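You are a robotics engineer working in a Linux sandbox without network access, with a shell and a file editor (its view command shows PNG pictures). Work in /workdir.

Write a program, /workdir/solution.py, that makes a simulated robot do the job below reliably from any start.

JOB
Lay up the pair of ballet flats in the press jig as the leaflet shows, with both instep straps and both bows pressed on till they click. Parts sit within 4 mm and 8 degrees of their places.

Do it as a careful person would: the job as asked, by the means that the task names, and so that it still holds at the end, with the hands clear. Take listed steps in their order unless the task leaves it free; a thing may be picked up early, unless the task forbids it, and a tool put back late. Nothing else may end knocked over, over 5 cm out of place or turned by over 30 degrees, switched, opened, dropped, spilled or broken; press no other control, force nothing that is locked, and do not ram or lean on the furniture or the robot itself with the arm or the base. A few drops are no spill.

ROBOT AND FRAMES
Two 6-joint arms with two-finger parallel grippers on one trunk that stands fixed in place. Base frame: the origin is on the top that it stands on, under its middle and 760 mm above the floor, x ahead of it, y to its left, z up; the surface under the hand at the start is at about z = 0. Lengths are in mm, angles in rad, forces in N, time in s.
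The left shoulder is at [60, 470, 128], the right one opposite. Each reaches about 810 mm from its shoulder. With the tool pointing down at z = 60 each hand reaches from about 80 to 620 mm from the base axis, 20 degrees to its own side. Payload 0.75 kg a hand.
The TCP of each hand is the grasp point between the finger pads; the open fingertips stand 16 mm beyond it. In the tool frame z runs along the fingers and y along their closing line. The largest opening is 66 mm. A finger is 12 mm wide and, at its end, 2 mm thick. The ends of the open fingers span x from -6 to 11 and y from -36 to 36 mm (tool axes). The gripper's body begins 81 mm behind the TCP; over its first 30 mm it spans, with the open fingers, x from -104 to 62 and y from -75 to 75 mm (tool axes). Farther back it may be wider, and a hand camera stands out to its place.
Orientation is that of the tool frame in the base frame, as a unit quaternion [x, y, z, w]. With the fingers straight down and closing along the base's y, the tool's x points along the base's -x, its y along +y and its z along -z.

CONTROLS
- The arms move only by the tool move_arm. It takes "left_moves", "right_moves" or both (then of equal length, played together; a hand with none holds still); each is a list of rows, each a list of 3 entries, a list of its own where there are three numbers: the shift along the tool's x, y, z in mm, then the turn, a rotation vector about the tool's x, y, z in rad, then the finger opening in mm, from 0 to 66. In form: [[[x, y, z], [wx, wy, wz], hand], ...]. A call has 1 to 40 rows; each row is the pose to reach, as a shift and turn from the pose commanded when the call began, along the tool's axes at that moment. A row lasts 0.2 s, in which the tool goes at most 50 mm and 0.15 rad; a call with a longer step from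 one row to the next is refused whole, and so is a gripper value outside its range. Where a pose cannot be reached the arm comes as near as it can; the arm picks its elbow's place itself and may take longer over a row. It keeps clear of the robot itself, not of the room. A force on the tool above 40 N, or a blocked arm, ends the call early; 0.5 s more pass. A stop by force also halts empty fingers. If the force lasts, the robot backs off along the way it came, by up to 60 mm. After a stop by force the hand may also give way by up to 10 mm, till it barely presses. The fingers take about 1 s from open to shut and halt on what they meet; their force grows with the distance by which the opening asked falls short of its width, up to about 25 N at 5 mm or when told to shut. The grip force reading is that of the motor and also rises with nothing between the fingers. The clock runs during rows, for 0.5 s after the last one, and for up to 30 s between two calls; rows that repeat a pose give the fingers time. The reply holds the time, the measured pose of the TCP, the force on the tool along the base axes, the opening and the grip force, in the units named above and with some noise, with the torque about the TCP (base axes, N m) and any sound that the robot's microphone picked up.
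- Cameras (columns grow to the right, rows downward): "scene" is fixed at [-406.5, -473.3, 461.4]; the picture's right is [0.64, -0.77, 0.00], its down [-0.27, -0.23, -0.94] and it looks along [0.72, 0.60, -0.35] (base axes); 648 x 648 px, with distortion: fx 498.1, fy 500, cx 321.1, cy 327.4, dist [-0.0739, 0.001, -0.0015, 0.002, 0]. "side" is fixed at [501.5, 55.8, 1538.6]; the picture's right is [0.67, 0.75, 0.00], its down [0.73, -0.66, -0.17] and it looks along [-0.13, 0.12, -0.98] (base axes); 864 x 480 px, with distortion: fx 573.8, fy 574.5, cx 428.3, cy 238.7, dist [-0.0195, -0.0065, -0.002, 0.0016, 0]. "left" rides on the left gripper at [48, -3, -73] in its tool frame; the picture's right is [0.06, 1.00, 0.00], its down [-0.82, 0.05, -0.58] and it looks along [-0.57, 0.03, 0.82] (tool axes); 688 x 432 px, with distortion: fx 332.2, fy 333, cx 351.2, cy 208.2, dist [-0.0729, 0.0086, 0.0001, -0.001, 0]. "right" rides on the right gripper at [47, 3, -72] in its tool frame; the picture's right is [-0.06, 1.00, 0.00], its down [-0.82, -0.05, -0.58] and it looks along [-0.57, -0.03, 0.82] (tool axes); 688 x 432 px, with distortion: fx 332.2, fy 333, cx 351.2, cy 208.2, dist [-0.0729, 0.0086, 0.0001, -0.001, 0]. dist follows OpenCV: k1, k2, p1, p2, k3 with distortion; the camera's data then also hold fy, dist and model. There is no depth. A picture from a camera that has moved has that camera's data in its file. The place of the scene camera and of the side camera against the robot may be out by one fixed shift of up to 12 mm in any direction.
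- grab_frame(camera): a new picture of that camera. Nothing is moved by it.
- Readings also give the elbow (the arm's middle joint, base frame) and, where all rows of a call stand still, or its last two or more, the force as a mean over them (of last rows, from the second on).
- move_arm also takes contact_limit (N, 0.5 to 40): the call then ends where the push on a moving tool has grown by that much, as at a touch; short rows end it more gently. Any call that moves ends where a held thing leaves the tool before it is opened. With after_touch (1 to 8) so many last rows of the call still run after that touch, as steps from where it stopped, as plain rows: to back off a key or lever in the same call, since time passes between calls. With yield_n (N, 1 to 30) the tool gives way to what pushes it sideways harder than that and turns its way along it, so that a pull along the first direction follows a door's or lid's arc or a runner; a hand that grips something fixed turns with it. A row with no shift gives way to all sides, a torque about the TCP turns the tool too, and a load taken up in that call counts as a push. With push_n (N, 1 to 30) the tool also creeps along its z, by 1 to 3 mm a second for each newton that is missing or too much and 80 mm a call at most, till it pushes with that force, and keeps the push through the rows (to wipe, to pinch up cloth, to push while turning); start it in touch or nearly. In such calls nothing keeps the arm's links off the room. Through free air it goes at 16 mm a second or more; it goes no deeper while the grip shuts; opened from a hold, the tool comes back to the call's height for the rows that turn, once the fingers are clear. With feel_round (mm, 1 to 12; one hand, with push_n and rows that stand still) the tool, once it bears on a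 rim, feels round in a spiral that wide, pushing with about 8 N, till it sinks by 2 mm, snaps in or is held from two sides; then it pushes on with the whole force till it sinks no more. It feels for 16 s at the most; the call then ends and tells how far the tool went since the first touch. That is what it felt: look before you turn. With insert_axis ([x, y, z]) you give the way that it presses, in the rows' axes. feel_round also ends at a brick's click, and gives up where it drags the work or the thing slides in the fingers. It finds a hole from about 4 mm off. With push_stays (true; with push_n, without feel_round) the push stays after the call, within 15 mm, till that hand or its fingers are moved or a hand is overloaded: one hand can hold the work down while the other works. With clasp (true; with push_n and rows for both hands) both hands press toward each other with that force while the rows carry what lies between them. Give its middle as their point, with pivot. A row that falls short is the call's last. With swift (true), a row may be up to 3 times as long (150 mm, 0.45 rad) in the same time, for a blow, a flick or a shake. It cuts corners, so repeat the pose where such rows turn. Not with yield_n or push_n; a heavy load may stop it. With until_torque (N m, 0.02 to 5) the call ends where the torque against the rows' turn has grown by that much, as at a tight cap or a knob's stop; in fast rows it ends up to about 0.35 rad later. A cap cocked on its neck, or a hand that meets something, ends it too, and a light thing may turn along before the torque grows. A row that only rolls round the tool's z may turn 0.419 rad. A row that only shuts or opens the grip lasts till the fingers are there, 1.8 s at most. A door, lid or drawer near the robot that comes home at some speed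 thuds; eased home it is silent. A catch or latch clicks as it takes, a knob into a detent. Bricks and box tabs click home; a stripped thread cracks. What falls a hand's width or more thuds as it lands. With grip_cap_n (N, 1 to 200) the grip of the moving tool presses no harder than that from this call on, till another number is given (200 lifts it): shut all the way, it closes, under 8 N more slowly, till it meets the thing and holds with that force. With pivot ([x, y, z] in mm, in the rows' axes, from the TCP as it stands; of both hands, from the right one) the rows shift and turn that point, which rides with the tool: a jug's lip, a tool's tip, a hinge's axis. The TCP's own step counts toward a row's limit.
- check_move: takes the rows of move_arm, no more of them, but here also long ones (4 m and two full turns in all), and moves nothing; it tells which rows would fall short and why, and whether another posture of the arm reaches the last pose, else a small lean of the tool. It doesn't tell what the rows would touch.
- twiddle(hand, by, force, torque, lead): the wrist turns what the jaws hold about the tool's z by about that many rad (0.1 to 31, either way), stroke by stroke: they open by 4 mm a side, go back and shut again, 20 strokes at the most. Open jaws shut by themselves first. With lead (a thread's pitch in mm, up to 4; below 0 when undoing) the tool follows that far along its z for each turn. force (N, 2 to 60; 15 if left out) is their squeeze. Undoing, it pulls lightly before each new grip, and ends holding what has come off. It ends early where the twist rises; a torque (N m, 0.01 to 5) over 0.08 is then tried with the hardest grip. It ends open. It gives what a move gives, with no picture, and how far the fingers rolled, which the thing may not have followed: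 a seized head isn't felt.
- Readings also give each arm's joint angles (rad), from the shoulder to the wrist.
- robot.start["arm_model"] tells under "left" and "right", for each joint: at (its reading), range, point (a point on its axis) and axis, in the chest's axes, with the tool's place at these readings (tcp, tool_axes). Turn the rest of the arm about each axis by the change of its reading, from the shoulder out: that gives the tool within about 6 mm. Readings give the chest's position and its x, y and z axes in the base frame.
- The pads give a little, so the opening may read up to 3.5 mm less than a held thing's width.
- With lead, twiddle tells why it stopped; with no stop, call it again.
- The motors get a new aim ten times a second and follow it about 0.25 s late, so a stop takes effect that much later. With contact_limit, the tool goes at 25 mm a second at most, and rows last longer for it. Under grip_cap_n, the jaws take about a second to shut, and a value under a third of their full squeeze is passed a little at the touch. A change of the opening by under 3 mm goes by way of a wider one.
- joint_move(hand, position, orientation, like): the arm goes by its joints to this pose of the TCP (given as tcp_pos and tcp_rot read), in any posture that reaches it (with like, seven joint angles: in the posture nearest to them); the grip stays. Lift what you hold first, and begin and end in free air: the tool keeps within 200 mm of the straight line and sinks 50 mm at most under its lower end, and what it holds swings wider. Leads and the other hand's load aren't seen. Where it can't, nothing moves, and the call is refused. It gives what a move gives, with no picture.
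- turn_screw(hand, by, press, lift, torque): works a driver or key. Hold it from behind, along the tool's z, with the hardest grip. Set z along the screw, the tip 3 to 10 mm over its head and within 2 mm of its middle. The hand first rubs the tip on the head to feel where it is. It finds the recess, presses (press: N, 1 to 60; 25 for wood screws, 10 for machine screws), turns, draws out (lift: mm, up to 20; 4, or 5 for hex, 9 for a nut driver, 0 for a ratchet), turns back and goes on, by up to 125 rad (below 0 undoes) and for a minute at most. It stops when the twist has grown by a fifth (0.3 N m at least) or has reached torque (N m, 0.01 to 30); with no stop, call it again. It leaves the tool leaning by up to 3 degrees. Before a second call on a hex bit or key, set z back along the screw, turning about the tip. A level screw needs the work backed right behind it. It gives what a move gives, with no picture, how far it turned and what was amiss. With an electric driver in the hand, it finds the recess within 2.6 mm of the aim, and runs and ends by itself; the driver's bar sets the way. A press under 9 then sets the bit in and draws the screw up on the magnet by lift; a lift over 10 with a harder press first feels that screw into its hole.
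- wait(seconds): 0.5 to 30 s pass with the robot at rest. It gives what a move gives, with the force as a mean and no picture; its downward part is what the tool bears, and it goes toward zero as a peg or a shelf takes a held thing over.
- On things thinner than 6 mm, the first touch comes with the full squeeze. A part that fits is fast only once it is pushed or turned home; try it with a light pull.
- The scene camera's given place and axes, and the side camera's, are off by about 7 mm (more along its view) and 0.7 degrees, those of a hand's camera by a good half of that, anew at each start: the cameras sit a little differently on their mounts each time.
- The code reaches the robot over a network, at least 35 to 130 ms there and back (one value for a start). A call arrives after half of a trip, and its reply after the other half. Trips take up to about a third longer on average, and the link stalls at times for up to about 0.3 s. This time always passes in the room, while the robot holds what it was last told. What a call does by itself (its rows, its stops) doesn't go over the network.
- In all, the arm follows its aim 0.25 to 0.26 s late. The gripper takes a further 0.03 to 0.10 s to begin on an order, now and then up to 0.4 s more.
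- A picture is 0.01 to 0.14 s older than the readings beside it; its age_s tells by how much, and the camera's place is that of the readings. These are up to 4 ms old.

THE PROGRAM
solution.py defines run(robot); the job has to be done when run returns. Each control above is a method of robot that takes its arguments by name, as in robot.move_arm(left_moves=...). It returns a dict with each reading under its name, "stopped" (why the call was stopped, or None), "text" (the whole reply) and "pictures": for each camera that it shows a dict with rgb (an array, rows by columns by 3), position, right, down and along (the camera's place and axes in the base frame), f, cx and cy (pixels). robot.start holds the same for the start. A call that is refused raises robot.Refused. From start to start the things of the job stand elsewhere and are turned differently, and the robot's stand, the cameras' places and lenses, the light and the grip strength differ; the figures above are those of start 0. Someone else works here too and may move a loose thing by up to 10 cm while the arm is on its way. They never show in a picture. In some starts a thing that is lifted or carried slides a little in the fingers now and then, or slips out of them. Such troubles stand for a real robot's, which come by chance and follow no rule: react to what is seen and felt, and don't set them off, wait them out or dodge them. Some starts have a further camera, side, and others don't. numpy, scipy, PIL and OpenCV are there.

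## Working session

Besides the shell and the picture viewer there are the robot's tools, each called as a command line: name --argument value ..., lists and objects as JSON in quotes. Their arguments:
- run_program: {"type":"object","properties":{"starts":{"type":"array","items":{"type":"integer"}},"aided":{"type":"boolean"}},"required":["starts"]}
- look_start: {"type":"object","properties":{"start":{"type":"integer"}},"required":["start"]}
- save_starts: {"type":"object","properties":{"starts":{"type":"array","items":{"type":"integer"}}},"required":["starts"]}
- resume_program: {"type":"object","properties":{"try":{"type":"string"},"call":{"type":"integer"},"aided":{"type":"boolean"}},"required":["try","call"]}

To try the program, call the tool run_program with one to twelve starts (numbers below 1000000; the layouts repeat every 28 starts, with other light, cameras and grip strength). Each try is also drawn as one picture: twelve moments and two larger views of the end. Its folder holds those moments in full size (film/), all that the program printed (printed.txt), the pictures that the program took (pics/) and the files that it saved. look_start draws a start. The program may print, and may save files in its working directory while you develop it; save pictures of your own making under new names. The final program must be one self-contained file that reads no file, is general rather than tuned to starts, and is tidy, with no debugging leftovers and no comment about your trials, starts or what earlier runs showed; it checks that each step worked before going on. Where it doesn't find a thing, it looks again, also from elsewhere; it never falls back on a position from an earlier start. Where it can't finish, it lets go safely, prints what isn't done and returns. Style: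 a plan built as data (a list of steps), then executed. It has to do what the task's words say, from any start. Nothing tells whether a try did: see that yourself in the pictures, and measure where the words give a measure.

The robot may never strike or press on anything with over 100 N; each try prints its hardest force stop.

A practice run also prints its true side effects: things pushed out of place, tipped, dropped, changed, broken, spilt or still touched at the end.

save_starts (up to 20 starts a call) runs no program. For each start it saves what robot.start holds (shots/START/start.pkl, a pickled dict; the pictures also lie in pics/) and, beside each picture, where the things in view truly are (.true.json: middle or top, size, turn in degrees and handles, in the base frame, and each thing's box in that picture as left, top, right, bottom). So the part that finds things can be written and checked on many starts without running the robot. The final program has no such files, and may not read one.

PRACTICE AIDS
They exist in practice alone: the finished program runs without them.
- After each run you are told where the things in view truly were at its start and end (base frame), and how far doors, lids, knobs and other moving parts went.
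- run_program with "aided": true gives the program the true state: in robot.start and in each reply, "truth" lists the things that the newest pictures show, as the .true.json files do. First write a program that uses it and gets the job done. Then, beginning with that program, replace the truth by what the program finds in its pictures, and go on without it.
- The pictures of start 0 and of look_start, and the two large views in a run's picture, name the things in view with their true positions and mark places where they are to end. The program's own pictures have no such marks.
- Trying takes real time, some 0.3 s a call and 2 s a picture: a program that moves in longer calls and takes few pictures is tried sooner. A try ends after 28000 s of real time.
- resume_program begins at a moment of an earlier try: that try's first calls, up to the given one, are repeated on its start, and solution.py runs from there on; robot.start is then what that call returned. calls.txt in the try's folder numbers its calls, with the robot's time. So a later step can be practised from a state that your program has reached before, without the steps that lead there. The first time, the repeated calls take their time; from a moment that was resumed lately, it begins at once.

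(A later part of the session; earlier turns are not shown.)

```bash
cd /workdir; for r in runs/012*; do echo $r; grep -v "^   pic\|^     c.* open\|STOCK" $r/log.txt | cut -c1-150; done
```

```text
runs/012_start32
GRIP cushion -4 tip before -3.3 after -4.1 w 32.7 dw -0.9
   in hand [ 0.8 -0.   0.4 -0.2 -1.7 -0.1] w 32.7
GRIP cushion -2.5 tip before -1.6 after -2.7 w 33.3 dw -0.3
   in hand [ 0.7 -0.6  0.3 -0.1 -1.6  0.3] w 33.3
GRIP cushion -1.2 tip before 0.2 after -0.3 w 32.9 dw -0.7
   in hand [ 0.4 -0.4  0.7 -0.2 -1.9 -0.1] w 32.9
GRIP cushion 0 tip before 1.1 after -0.3 w 33.1 dw -0.5
   in hand [ 0.3 -0.6  0.3 -0.5 -1.9 -0.1] w 33.1
GRIP cushion 1 tip before 2.5 after 2.2 w 0.1 dw -33.5
GRIP insole -3 tip before -2.2 after -3.1 w 42.5 dw -0.6
   in hand [-0.1  0.4 -0.1 -0.3 -0.3 -0.2] w 42.5
GRIP insole -1.5 tip before -0.9 after -1.6 w 42.8 dw -0.3
   in hand [-0.1  0.1 -0.1 -0.1 -0.3 -0.1] w 42.8
GRIP insole -0.3 tip before 0.4 after -0.6 w 42.4 dw -0.7
   in hand [ 4.1  0.4 -0.  -0.3 -0.3 -0. ] w 42.4
GRIP gel 0 tip before 0.7 after 0.3 w 22.1 dw -1.0
   in hand [ 0.2 -0.8 -0.   0.6  0.8  0.1] w 22.1
GRIP gel 1.5 tip before 2.2 after 1.6 w 21.8 dw -1.3
   in hand [ 0.1 -0.4  0.1  0.6  0.9 -0.1] w 21.8
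GRIP gel 3 tip before 3.7 after 3.4 w 21.9 dw -1.2
   !! 280 joint_move stopped (left hand): the held thing left the tool; the commanded pose is now the measured one ['stopped (left hand): the held thi
a move was stopped (stopped (left hand): the held thing left the tool; the commanded pose is now the measured one)
     c293 l lower    tip [325.3 151.6   4.7] off [ 0.1 -0.3  0.8] lag [ 0  2  2  7  0 -2] F3 w66.0
     c294 l lower    tip [325.8 151.3  -1.4] off [ 0.6 -0.6  0.6] lag [-1  4  0  7  1 -3] F7 w66.0
     c295 l lower    tip [325.8 151.3  -1.3] off [ 0.6 -0.6  3.7] lag [ 0 -3 -1  5  6 -1] F16 w66.0
touch [325.08 149.46  -0.74]
GRIP cushion -4 tip before -2.5 after -4.8 w 32.9 dw -0.7
   in hand [-0.8 -0.5  1.1  0.4  1.7  0.4] w 32.9
GRIP cushion -2.5 tip before -1.5 after -2.5 w 33.0 dw -0.6
   in hand [-0.8 -0.4  0.6  0.1  1.3 -0.2] w 33.0
GRIP cushion -1.2 tip before -0.1 after -1.5 w 33.0 dw -0.6
   in hand [-0.7 -0.9  0.8  0.7  1.5  0.1] w 33.0
GRIP cushion 0 tip before 1.1 after 0.6 w 32.9 dw -0.7
   in hand [-0.9 -0.8  0.9 -0.   1.7 -0.1] w 32.9
   !! 400 move_arm stopped in row 1 (right hand): the force on the tool passed its limit at 40 N (the readings are from after the stop); the commanded
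GRIP cushion 1 tip before 2.2 after 3.2 w 0.2 dw -33.4
   !! 402 move_arm None ['stops so far: 1, the hardest at 40 N']
   !! 403 joint_move None ['stops so far: 1, the hardest at 40 N']
   !! 404 move_arm None ['stops so far: 1, the hardest at 40 N']
   !! 405 joint_move None ['stops so far: 1, the hardest at 40 N']
   !! 407 joint_move None ['stops so far: 1, the hardest at 40 N']
   !! 408 joint_move None ['stops so far: 1, the hardest at 40 N']
   !! 409 wait None ['stops so far: 1, the hardest at 40 N']
   !! 411 joint_move None ['stops so far: 1, the hardest at 40 N']
   !! 412 joint_move None ['stops so far: 1, the hardest at 40 N']
   !! 413 wait None ['stops so far: 1, the hardest at 40 N']
   !! 414 move_arm None ['stops so far: 1, the hardest at 40 N']
   !! 415 joint_move None ['stops so far: 1, the hardest at 40 N']
   !! 416 move_arm None ['stops so far: 1, the hardest at 40 N']
GRIP insole -3 tip before -1.8 after -2.8 w 43.0 dw -0.1
   !! 417 joint_move None ['stops so far: 1, the hardest at 40 N']
   in hand [-0.4 -0.8  0.6  0.9  0.3  0.4] w 43.0
   !! 419 joint_move None ['stops so far: 1, the hardest at 40 N']
   !! 420 joint_move None ['stops so far: 1, the hardest at 40 N']
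   !! 421 wait None ['stops so far: 1, the hardest at 40 N']
   !! 422 joint_move None ['stops so far: 1, the hardest at 40 N']
   !! 423 move_arm None ['stops so far: 1, the hardest at 40 N']
   !! 424 joint_move None ['stops so far: 1, the hardest at 40 N']
   !! 425 move_arm None ['stops so far: 1, the hardest at 40 N']
   !! 426 joint_move None ['stops so far: 1, the hardest at 40 N']
   !! 428 joint_move None ['stops so far: 1, the hardest at 40 N']
   !! 429 joint_move None ['stops so far: 1, the hardest at 40 N']
   !! 430 wait None ['stops so far: 1, the hardest at 40 N']
   !! 432 joint_move None ['stops so far: 1, the hardest at 40 N']
   !! 433 joint_move None ['stops so far: 1, the hardest at 40 N']
   !! 434 wait None ['stops so far: 1, the hardest at 40 N']
   !! 435 move_arm None ['stops so far: 1, the hardest at 40 N']
   !! 436 joint_move None ['stops so far: 1, the hardest at 40 N']
   !! 437 joint_move None ['stops so far: 1, the hardest at 40 N']
   !! 438 joint_move None ['stops so far: 1, the hardest at 40 N']
   !! 439 move_arm None ['stops so far: 1, the hardest at 40 N']
GRIP insole -1.5 tip before -0.0 after -1.0 w 43.1 dw 0.0
   !! 440 joint_move None ['stops so far: 1, the hardest at 40 N']
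   in hand [-0.2 -0.   0.   0.6 -0.   0. ] w 43.1
   !! 442 joint_move None ['stops so far: 1, the hardest at 40 N']
   !! 443 joint_move None ['stops so far: 1, the hardest at 40 N']
   !! 444 wait None ['stops so far: 1, the hardest at 40 N']
   !! 445 joint_move None ['stops so far: 1, the hardest at 40 N']
   !! 446 move_arm None ['stops so far: 1, the hardest at 40 N']
   !! 447 joint_move None ['stops so far: 1, the hardest at 40 N']
   !! 448 move_arm None ['stops so far: 1, the hardest at 40 N']
   !! 449 joint_move None ['stops so far: 1, the hardest at 40 N']
   !! 451 joint_move None ['stops so far: 1, the hardest at 40 N']
   !! 452 joint_move None ['stops so far: 1, the hardest at 40 N']
   !! 453 wait None ['stops so far: 1, the hardest at 40 N']
   !! 455 joint_move None ['stops so far: 1, the hardest at 40 N']
   !! 456 joint_move None ['stops so far: 1, the hardest at 40 N']
   !! 457 wait None ['stops so far: 1, the hardest at 40 N']
   !! 458 move_arm None ['stops so far: 1, the hardest at 40 N']
   !! 459 joint_move None ['stops so far: 1, the hardest at 40 N']
   !! 460 joint_move None ['stops so far: 1, the hardest at 40 N']
   !! 461 joint_move None ['stops so far: 1, the hardest at 40 N']
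   !! 462 move_arm None ['stops so far: 1, the hardest at 40 N']
GRIP insole -0.3 tip before 0.8 after -0.0 w 43.3 dw 0.2
   !! 463 joint_move None ['stops so far: 1, the hardest at 40 N']
   in hand [-0.3 -0.4  0.2  0.7 -0.4  0.2] w 43.3
   !! 465 joint_move None ['stops so far: 1, the hardest at 40 N']
   !! 466 joint_move None ['stops so far: 1, the hardest at 40 N']
   !! 467 wait None ['stops so far: 1, the hardest at 40 N']
   !! 468 joint_move None ['stops so far: 1, the hardest at 40 N']
   !! 469 move_arm None ['stops so far: 1, the hardest at 40 N']
   !! 470 joint_move None ['stops so far: 1, the hardest at 40 N']
   !! 471 move_arm None ['stops so far: 1, the hardest at 40 N']
   !! 472 joint_move None ['stops so far: 1, the hardest at 40 N']
   !! 474 joint_move None ['stops so far: 1, the hardest at 40 N']
   !! 475 joint_move None ['stops so far: 1, the hardest at 40 N']
   !! 476 wait None ['stops so far: 1, the hardest at 40 N']
   !! 478 joint_move None ['stops so far: 1, the hardest at 40 N']
   !! 479 joint_move None ['stops so far: 1, the hardest at 40 N']
   !! 480 wait None ['stops so far: 1, the hardest at 40 N']
   !! 481 move_arm None ['stops so far: 1, the hardest at 40 N']
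   !! 482 joint_move None ['stops so far: 1, the hardest at 40 N']
   !! 483 joint_move None ['stops so far: 1, the hardest at 40 N']
   !! 484 joint_move None ['stops so far: 1, the hardest at 40 N']
   !! 485 move_arm None ['stops so far: 1, the hardest at 40 N']
GRIP gel 0 tip before 1.2 after -0.9 w 21.8 dw -1.3
   !! 486 joint_move None ['stops so far: 1, the hardest at 40 N']
   in hand [-0.3 -0.  -0.2 -0.3 -1.2  0.1] w 21.8
   !! 488 joint_move None ['stops so far: 1, the hardest at 40 N']
   !! 489 joint_move None ['stops so far: 1, the hardest at 40 N']
   !! 490 wait None ['stops so far: 1, the hardest at 40 N']
   !! 491 joint_move None ['stops so far: 1, the hardest at 40 N']
   !! 492 move_arm None ['stops so far: 1, the hardest at 40 N']
   !! 493 joint_move None ['stops so far: 1, the hardest at 40 N']
   !! 494 move_arm None ['stops so far: 1, the hardest at 40 N']
   !! 495 joint_move None ['stops so far: 1, the hardest at 40 N']
   !! 497 joint_move None ['stops so far: 1, the hardest at 40 N']
   !! 498 joint_move None ['stops so far: 1, the hardest at 40 N']
   !! 499 wait None ['stops so far: 1, the hardest at 40 N']
   !! 501 joint_move None ['stops so far: 1, the hardest at 40 N']
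   !! 502 joint_move None ['stops so far: 1, the hardest at 40 N']
   !! 503 wait None ['stops so far: 1, the hardest at 40 N']
   !! 504 move_arm None ['stops so far: 1, the hardest at 40 N']
   !! 505 joint_move None ['stops so far: 1, the hardest at 40 N']
   !! 506 move_arm None ['stops so far: 1, the hardest at 40 N']
GRIP gel 1.5 tip before 2.9 after 1.6 w 22.2 dw -0.9
   !! 507 joint_move None ['stops so far: 1, the hardest at 40 N']
   in hand [-0.2 -1.3 -0.1 -0.2 -0.6  0.3] w 22.2
   !! 509 joint_move None ['stops so far: 1, the hardest at 40 N']
   !! 510 joint_move None ['stops so far: 1, the hardest at 40 N']
   !! 511 wait None ['stops so far: 1, the hardest at 40 N']
   !! 512 joint_move None ['stops so far: 1, the hardest at 40 N']
   !! 513 move_arm None ['stops so far: 1, the hardest at 40 N']
   !! 514 joint_move None ['stops so far: 1, the hardest at 40 N']
   !! 515 move_arm None ['stops so far: 1, the hardest at 40 N']
   !! 516 joint_move None ['stops so far: 1, the hardest at 40 N']
   !! 518 joint_move None ['stops so far: 1, the hardest at 40 N']
   !! 519 joint_move None ['stops so far: 1, the hardest at 40 N']
   !! 520 wait None ['stops so far: 1, the hardest at 40 N']
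   !! 522 joint_move None ['stops so far: 1, the hardest at 40 N']
   !! 523 joint_move None ['stops so far: 1, the hardest at 40 N']
   !! 524 wait None ['stops so far: 1, the hardest at 40 N']
   !! 525 move_arm None ['stops so far: 1, the hardest at 40 N']
   !! 526 joint_move None ['stops so far: 1, the hardest at 40 N']
   !! 527 joint_move None ['stops so far: 1, the hardest at 40 N']
   !! 528 joint_move None ['stops so far: 1, the hardest at 40 N']
   !! 529 move_arm None ['stops so far: 1, the hardest at 40 N']
GRIP gel 3 tip before 3.5 after 2.0 w 22.1 dw -1.0
   !! 530 joint_move None ['stops so far: 1, the hardest at 40 N']
   in hand [-0.1 -0.5  0.  -0.  -1.  -0.2] w 22.1
   !! 532 joint_move None ['stops so far: 1, the hardest at 40 N']
   !! 533 joint_move None ['stops so far: 1, the hardest at 40 N']
   !! 534 wait None ['stops so far: 1, the hardest at 40 N']
   !! 535 joint_move None ['stops so far: 1, the hardest at 40 N']
   !! 536 move_arm None ['stops so far: 1, the hardest at 40 N']
   !! 537 joint_move None ['stops so far: 1, the hardest at 40 N']
   !! 538 move_arm None ['stops so far: 1, the hardest at 40 N']
   !! 539 joint_move None ['stops so far: 1, the hardest at 40 N']
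   !! 541 joint_move None ['stops so far: 1, the hardest at 40 N']
   !! 542 joint_move None ['stops so far: 1, the hardest at 40 N']
   !! 543 wait None ['stops so far: 1, the hardest at 40 N']
   !! 545 joint_move None ['stops so far: 1, the hardest at 40 N']
   !! 546 joint_move None ['stops so far: 1, the hardest at 40 N']
   !! 547 wait None ['stops so far: 1, the hardest at 40 N']
   !! 548 joint_move None ['stops so far: 1, the hardest at 40 N']
     c548 r lower    tip [ 548.5 -338.8    5.6] off [ 0.7 -0.9  1.6] lag [-1  7 -6 -1 12  9] F4 w66.1
   !! 549 joint_move None ['stops so far: 1, the hardest at 40 N']
     c549 r lower    tip [ 549.2 -338.6   -0.5] off [ 1.4 -0.7  1.5] lag [ -1  10 -10  -1  14   8] F7 w66.1
   !! 550 joint_move None ['stops so far: 1, the hardest at 40 N']
     c550 r lower    tip [ 549.2 -338.5   -0.6] off [ 1.4 -0.6  4.4] lag [ -2   5 -11   1  19   2] F14 w66.1
touch [ 549.7  -337.86   -0.39]
   !! 552 joint_move None ['stops so far: 1, the hardest at 40 N']
runs/012_start35
GRIP cushion -4 tip before -2.5 after -3.3 w 32.9 dw -0.7
   in hand [-0.7  0.8  0.7  0.5  1.6  0.3] w 32.9
GRIP cushion -2.5 tip before -2.2 after -3.1 w 32.8 dw -0.8
   in hand [-0.7  0.6  1.1  0.6  1.6  0.5] w 32.8
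GRIP cushion -1.2 tip before 0.1 after -0.6 w 33.0 dw -0.6
   in hand [-0.4  0.4  0.8  0.6  1.5  0.1] w 33.0
GRIP cushion 0 tip before 0.9 after -0.5 w 33.0 dw -0.6
   in hand [-0.5  1.4  0.6  0.6  1.5 -0. ] w 33.0
GRIP cushion 1 tip before 1.9 after 3.8 w 2.8 dw -30.8
GRIP insole -3 tip before -2.3 after -2.9 w 43.0 dw -0.1
   in hand [-0.3  1.2  0.9 -0.9 -0.4 -0.8] w 43.0
GRIP insole -1.5 tip before 0.0 after -0.7 w 43.3 dw 0.2
   in hand [-0.5  0.7  0.9 -1.1 -0.1 -0.4] w 43.3
GRIP insole -0.3 tip before 0.2 after -0.8 w 43.2 dw 0.1
   in hand [-0.5  0.8  0.4 -0.4 -0.3 -0.6] w 43.2
GRIP gel 0 tip before 0.8 after 0.2 w 21.9 dw -1.2
   in hand [-0.4  0.4  0.4 -0.5 -0.9  0.1] w 21.9
GRIP gel 1.5 tip before 2.6 after 1.5 w 22.2 dw -0.9
   in hand [-0.3  0.9  0.3 -0.4 -1.1  0.5] w 22.2
GRIP gel 3 tip before 3.6 after 3.2 w 21.7 dw -1.4
   in hand [-0.3  0.1 -0.2 -3.5 -1.   0.5] w 21.7
   !! 283 joint_move stopped (left hand): the held thing left the tool; the commanded pose is now the measured one ['stopped (left hand): the held thi
a move was stopped (stopped (left hand): the held thing left the tool; the commanded pose is now the measured one)
     c296 l lower    tip [415.2 268.1   4.7] off [0.6 0.4 0.7] lag [-1  2  2  6  1 -3] F3 w65.7
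     c297 l lower    tip [415.7 269.1  -0.3] off [1.1 1.3 1.7] lag [-1  2 -1  1  7  1] F9 w65.7
     c298 l lower    tip [415.7 269.1  -0.4] off [1.1 1.3 4.6] lag [-1 -4 -4  1 16  1] F15 w65.7
touch [413.53 268.89  -0.69]
GRIP cushion -4 tip before -3.1 after -3.5 w 32.9 dw -0.7
   in hand [-0.6 -0.6  1.2 -0.9  1.4 -0.1] w 32.9
GRIP cushion -2.5 tip before -1.2 after -1.6 w 33.0 dw -0.6
   in hand [-1.  -1.   0.9 -0.5  1.4 -0.3] w 33.0
GRIP cushion -1.2 tip before -0.2 after -1.7 w 33.0 dw -0.6
   in hand [-0.8 -1.4  0.9 -0.   1.3 -0.6] w 33.0
GRIP cushion 0 tip before 0.7 after -0.7 w 33.2 dw -0.4
   in hand [-1.7 -0.9  1.   0.5  1.8 -0.2] w 33.2
GRIP cushion 1 tip before 2.3 after 0.8 w 32.7 dw -0.9
   !! 402 joint_move stopped (right hand): the held thing left the tool; the commanded pose is now the measured one ['stopped (right hand): the held t
a move was stopped (stopped (right hand): the held thing left the tool; the commanded pose is now the measured one)
GRIP insole -3 tip before -2.0 after -3.4 w 42.8 dw -0.3
   in hand [-1.  -0.1  0.5 -0.3  0.2  0.2] w 42.8
GRIP insole -1.5 tip before -0.1 after -1.1 w 42.9 dw -0.2
   in hand [-0. -0.  0.  0.  0.  0.] w 44.1
   !! 443 joint_move stopped (right hand): the held thing left the tool; the commanded pose is now the measured one ['stopped (right hand): the held t
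a move was stopped (stopped (right hand): the held thing left the tool; the commanded pose is now the measured one)
lost
GRIP gel 0 tip before 1.2 after 0.4 w 22.1 dw -1.0
   in hand [-0.2 -0.4  0.  -0.5 -0.7  0.4] w 22.1
GRIP gel 1.5 tip before 2.4 after 1.9 w 22.0 dw -1.1
   in hand [-0.1 -0.5  0.1 -0.4 -0.3 -0. ] w 22.0
GRIP gel 3 tip before 4.1 after 3.3 w 22.2 dw -0.9
   in hand [0. 0. 0. 0. 0. 0.] w 5.0
     c526 r lower    tip [ 382.7 -159.6    4.2] off [0.5 0.  0.2] lag [ 1  6 -2  4  6 -5] F2 w65.4
     c527 r lower    tip [ 382.5 -159.6   -1.1] off [0.4 0.  0.9] lag [ 1  5 -2  4  7 -8] F6 w65.4
     c528 r lower    tip [ 382.5 -159.6   -1.1] off [0.4 0.  3.9] lag [ 1  0 -5  4 15 -8] F12 w65.5
touch [ 383.34 -159.02   -1.17]
```

```bash
cd /workdir; ls; wc -l src/*; cat src/a_geom.py src/b_colours.py src/c_mesh.py
```

```text
_all.py
a.txt
a1.txt
a2.txt
an1.py
an2.py
cal.py
cal2.py
cal27.pkl
cal3.py
devlib.py
devwrap.py
dv.py
ed.py
exp1.py
exp2.py
exp_common.py
f1.py
f2.py
fing.py
fit1.pkl
fit2.pkl
fitdev.py
kin0.py
lg.sh
lib.py
mk.py
old
ortho.py
ov.py
p.prof
pics
pm.py
rect.py
rp.py
runs
sheet.py
shots
solution.py
src
start0
stats.pkl
t.py
t1.py
t2.py
t3.py
t4.py
t5.py
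t6.py
t7.py
t8.py
t9.py
v
x1.py
   81 src/a_geom.py
   29 src/b_colours.py
   84 src/c_mesh.py
  111 src/c_parts.py
   63 src/d_kinematics.py
  272 src/e_picture.py
  156 src/f_world.py
  109 src/g_sight.py
  235 src/h_finding.py
   70 src/i_room.py
  150 src/j_arm.py
  136 src/k_grips.py
  258 src/l_worker.py
   28 src/z_plan.py
 1782 total
import collections
import contextlib
import functools

import cv2
import numpy as np
from scipy.interpolate import CubicSpline
from scipy.ndimage import gaussian_filter1d, maximum_filter1d
from scipy.spatial.transform import Rotation


# ---------------------------------------------------------------- poses (4 x 4, mm)

def pose(position=(0, 0, 0), rotation=None):
    T = np.eye(4)
    T[:3, 3] = position
    if rotation is not None:
        T[:3, :3] = rotation
    return T


def rot_y(a):
    c, s = np.cos(a), np.sin(a)
    return np.array([[c, 0, s], [0, 1, 0], [-s, 0, c]])


def rot_z(a):
    c, s = np.cos(a), np.sin(a)
    return np.array([[c, -s, 0], [s, c, 0], [0, 0, 1]])


def flat(x, y, z=0.0, yaw=0.0):
    return pose((x, y, z), rot_z(yaw))


def inv(T):
    return pose(-T[:3, :3].T @ T[:3, 3], T[:3, :3].T)


def carry(T, points):
    return np.asarray(points, float) @ T[:3, :3].T + T[:3, 3]


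def step_pose(step):
    """The pose that a shift and a rotation vector stand for."""
    return pose(step[:3], cv2.Rodrigues(np.array(step[3:6], float))[0])


def pose_step(T):
    return np.r_[T[:3, 3], Rotation.from_matrix(T[:3, :3]).as_rotvec()]


def skew(v):
    return np.array([[0, -v[2], v[1]], [v[2], 0, -v[0]], [-v[1], v[0], 0]])


def adjoint(T):
    """Rewrites a small step in the frame T as a step in T's parent frame."""
    R = T[:3, :3]
    return np.block([[R, skew(T[:3, 3]) @ R], [np.zeros((3, 3)), R]])


def heading(T):
    return np.arctan2(T[1, 0], T[0, 0])


def lean(T):
    return np.arccos(np.clip(T[2, 2], -1, 1))


def gap(A, B):
    """How far apart two poses lie in plan."""
    return np.linalg.norm(A[:2, 3] - B[:2, 3])


def wrap(a):
    return (a + np.pi) % (2 * np.pi) - np.pi


def unit(v):
    return v / np.maximum(np.linalg.norm(v, axis=-1, keepdims=True), 1e-9)


# ---------------------------------------------------------------- materials

# Red and blue against green with their spread, and the brightness against the bench with its spread; all logarithms.
MATERIALS = {
    "bench": (0.00, 0.00, 0.10, 0.00, 0.40),
    "plate": (-0.01, 0.05, 0.10, -0.20, 0.30),
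    "rubber": (-0.06, 0.08, 0.10, -0.60, 0.20),
    "finger": (0.02, 0.04, 0.12, -1.60, 0.40),
    "paper": (0.03, 0.01, 0.10, 0.15, 0.30),
    "print": (0.02, 0.02, 0.14, -0.30, 0.30),
    "heel": (0.38, -0.27, 0.11, -0.90, 0.35),
    "sole": (0.20, -0.31, 0.09, -0.20, 0.40),
    "pocket": (0.21, -0.32, 0.11, -0.55, 0.40),
    "wood": (0.22, -0.30, 0.09, -0.30, 0.40),
    "steel": (-0.03, 0.05, 0.13, -0.50, 0.25),
    "cushion": (-0.45, -0.22, 0.12, -0.25, 0.40),
    "insole": (0.075, -0.10, 0.07, 0.12, 0.30),
    "window": (0.22, -0.29, 0.16, -0.50, 0.40),
    "gel": (-0.73, 0.41, 0.18, -0.30, 0.40),
    "pink": (0.74, 0.20, 0.16, -0.55, 0.55),
    "lining": (0.21, -0.12, 0.16, -0.80, 0.40),
    "piping": (0.16, 0.03, 0.14, 0.15, 0.30),
    "gold": (0.26, -0.80, 0.22, -0.65, 0.60),
    "ribbon": (0.02, 0.01, 0.08, 0.15, 0.15),
}
MATERIAL_NUMBER = {name: number for number, name in enumerate(MATERIALS)}
MATERIAL_TABLE = np.array(list(MATERIALS.values()))


# ---------------------------------------------------------------- meshes

class Mesh:
    """Triangles of one material (and another on their backs), with the edges between them."""

    def __init__(self, points, faces, material, back=None, marks=True):
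        self.points, self.faces = np.asarray(points, float), np.asarray(faces)
        self.material, self.back, self.marks = material, back or material, marks
        shared = {}
        for index, (a, b, c) in enumerate(self.faces):
            for i, j, third in ((a, b, c), (b, c, a), (c, a, b)):
                shared.setdefault((min(i, j), max(i, j)), []).append((index, third))
        self.edges = np.array(list(shared))
        self.edge_faces = np.array([[s[0][0], s[-1][0]] for s in shared.values()])
        self.edge_third = np.array([s[0][1] for s in shared.values()])


def ring(outline, z):
    return np.c_[outline, np.broadcast_to(z, len(outline))]


def loft(rings, material, caps=(True, True), **options):
    """The surface through a row of closed rings that run anticlockwise, from the bottom up."""
    n, points, faces = len(rings[0]), list(np.vstack(rings)), []
    for k in range(len(rings) - 1):
        for i in range(n):
            a, b = k * n + i, k * n + (i + 1) % n
            faces += [(a, b, b + n), (a, b + n, a + n)]
    for wanted, k, order in zip(caps, (0, len(rings) - 1), (-1, 1)):
        if wanted:
            points.append(rings[k].mean(0))
            faces += [(k * n + i, k * n + (i + 1) % n, len(points) - 1)[::order] for i in range(n)]
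    return Mesh(points, faces, material, **options)


def grown(outline, by):
    along = unit(unit(np.roll(outline, -1, 0) - outline) + unit(outline - np.roll(outline, 1, 0)))
    return outline + by * np.c_[along[:, 1], -along[:, 0]]


def slab(outline, bottom, top, material, bevel=0.0, **options):
    rings = [ring(outline, bottom), ring(outline, top - bevel)]
    if bevel:
        rings.append(ring(grown(outline, -bevel), top))
    return loft(rings, material, **options)


def patch(outline, z, material):
    """A flat patch that stands for the shaded mouth of a pocket or hole."""
    return loft([ring(outline, z + 0.05)], material, caps=(False, True))


def rounded(length, width, radius, x=0.0, y=0.0, steps=3):
    corners = []
    for k, (sx, sy) in enumerate(((1, 1), (-1, 1), (-1, -1), (1, -1))):
        a = (k + np.linspace(0, 1, steps)) * np.pi / 2
        corners.append(np.c_[x + sx * (length / 2 - radius) + radius * np.cos(a),
                             y + sy * (width / 2 - radius) + radius * np.sin(a)])
    return np.vstack(corners)


def circle(radius, x=0.0, y=0.0, steps=12):
    a = np.arange(steps) * 2 * np.pi / steps
    return np.c_[x + radius * np.cos(a), y + radius * np.sin(a)]


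def d_shape(length, width, radius, x=0.0, y=0.0):
    """A heel's outline: square in front, half round behind."""
    a = np.linspace(np.pi / 2, 3 * np.pi / 2, 17)
    back = np.c_[x - length / 2 + width / 2 * (1 + np.cos(a)), y + width / 2 * np.sin(a)]
    box = rounded(length, width, radius, x, y, 4)
    return np.vstack([box[:4], back, box[-4:]])


def smooth(knots, between=2):
    knots = np.asarray(knots, float)
    curve = CubicSpline(np.arange(len(knots) + 1), np.vstack([knots, knots[:1]]), bc_type="periodic")
    return curve(np.arange(len(knots) * between) / between)


def mirrored(mesh):
    return Mesh(mesh.points * [1, -1, 1], mesh.faces[:, ::-1], mesh.material, mesh.back, mesh.marks)
```

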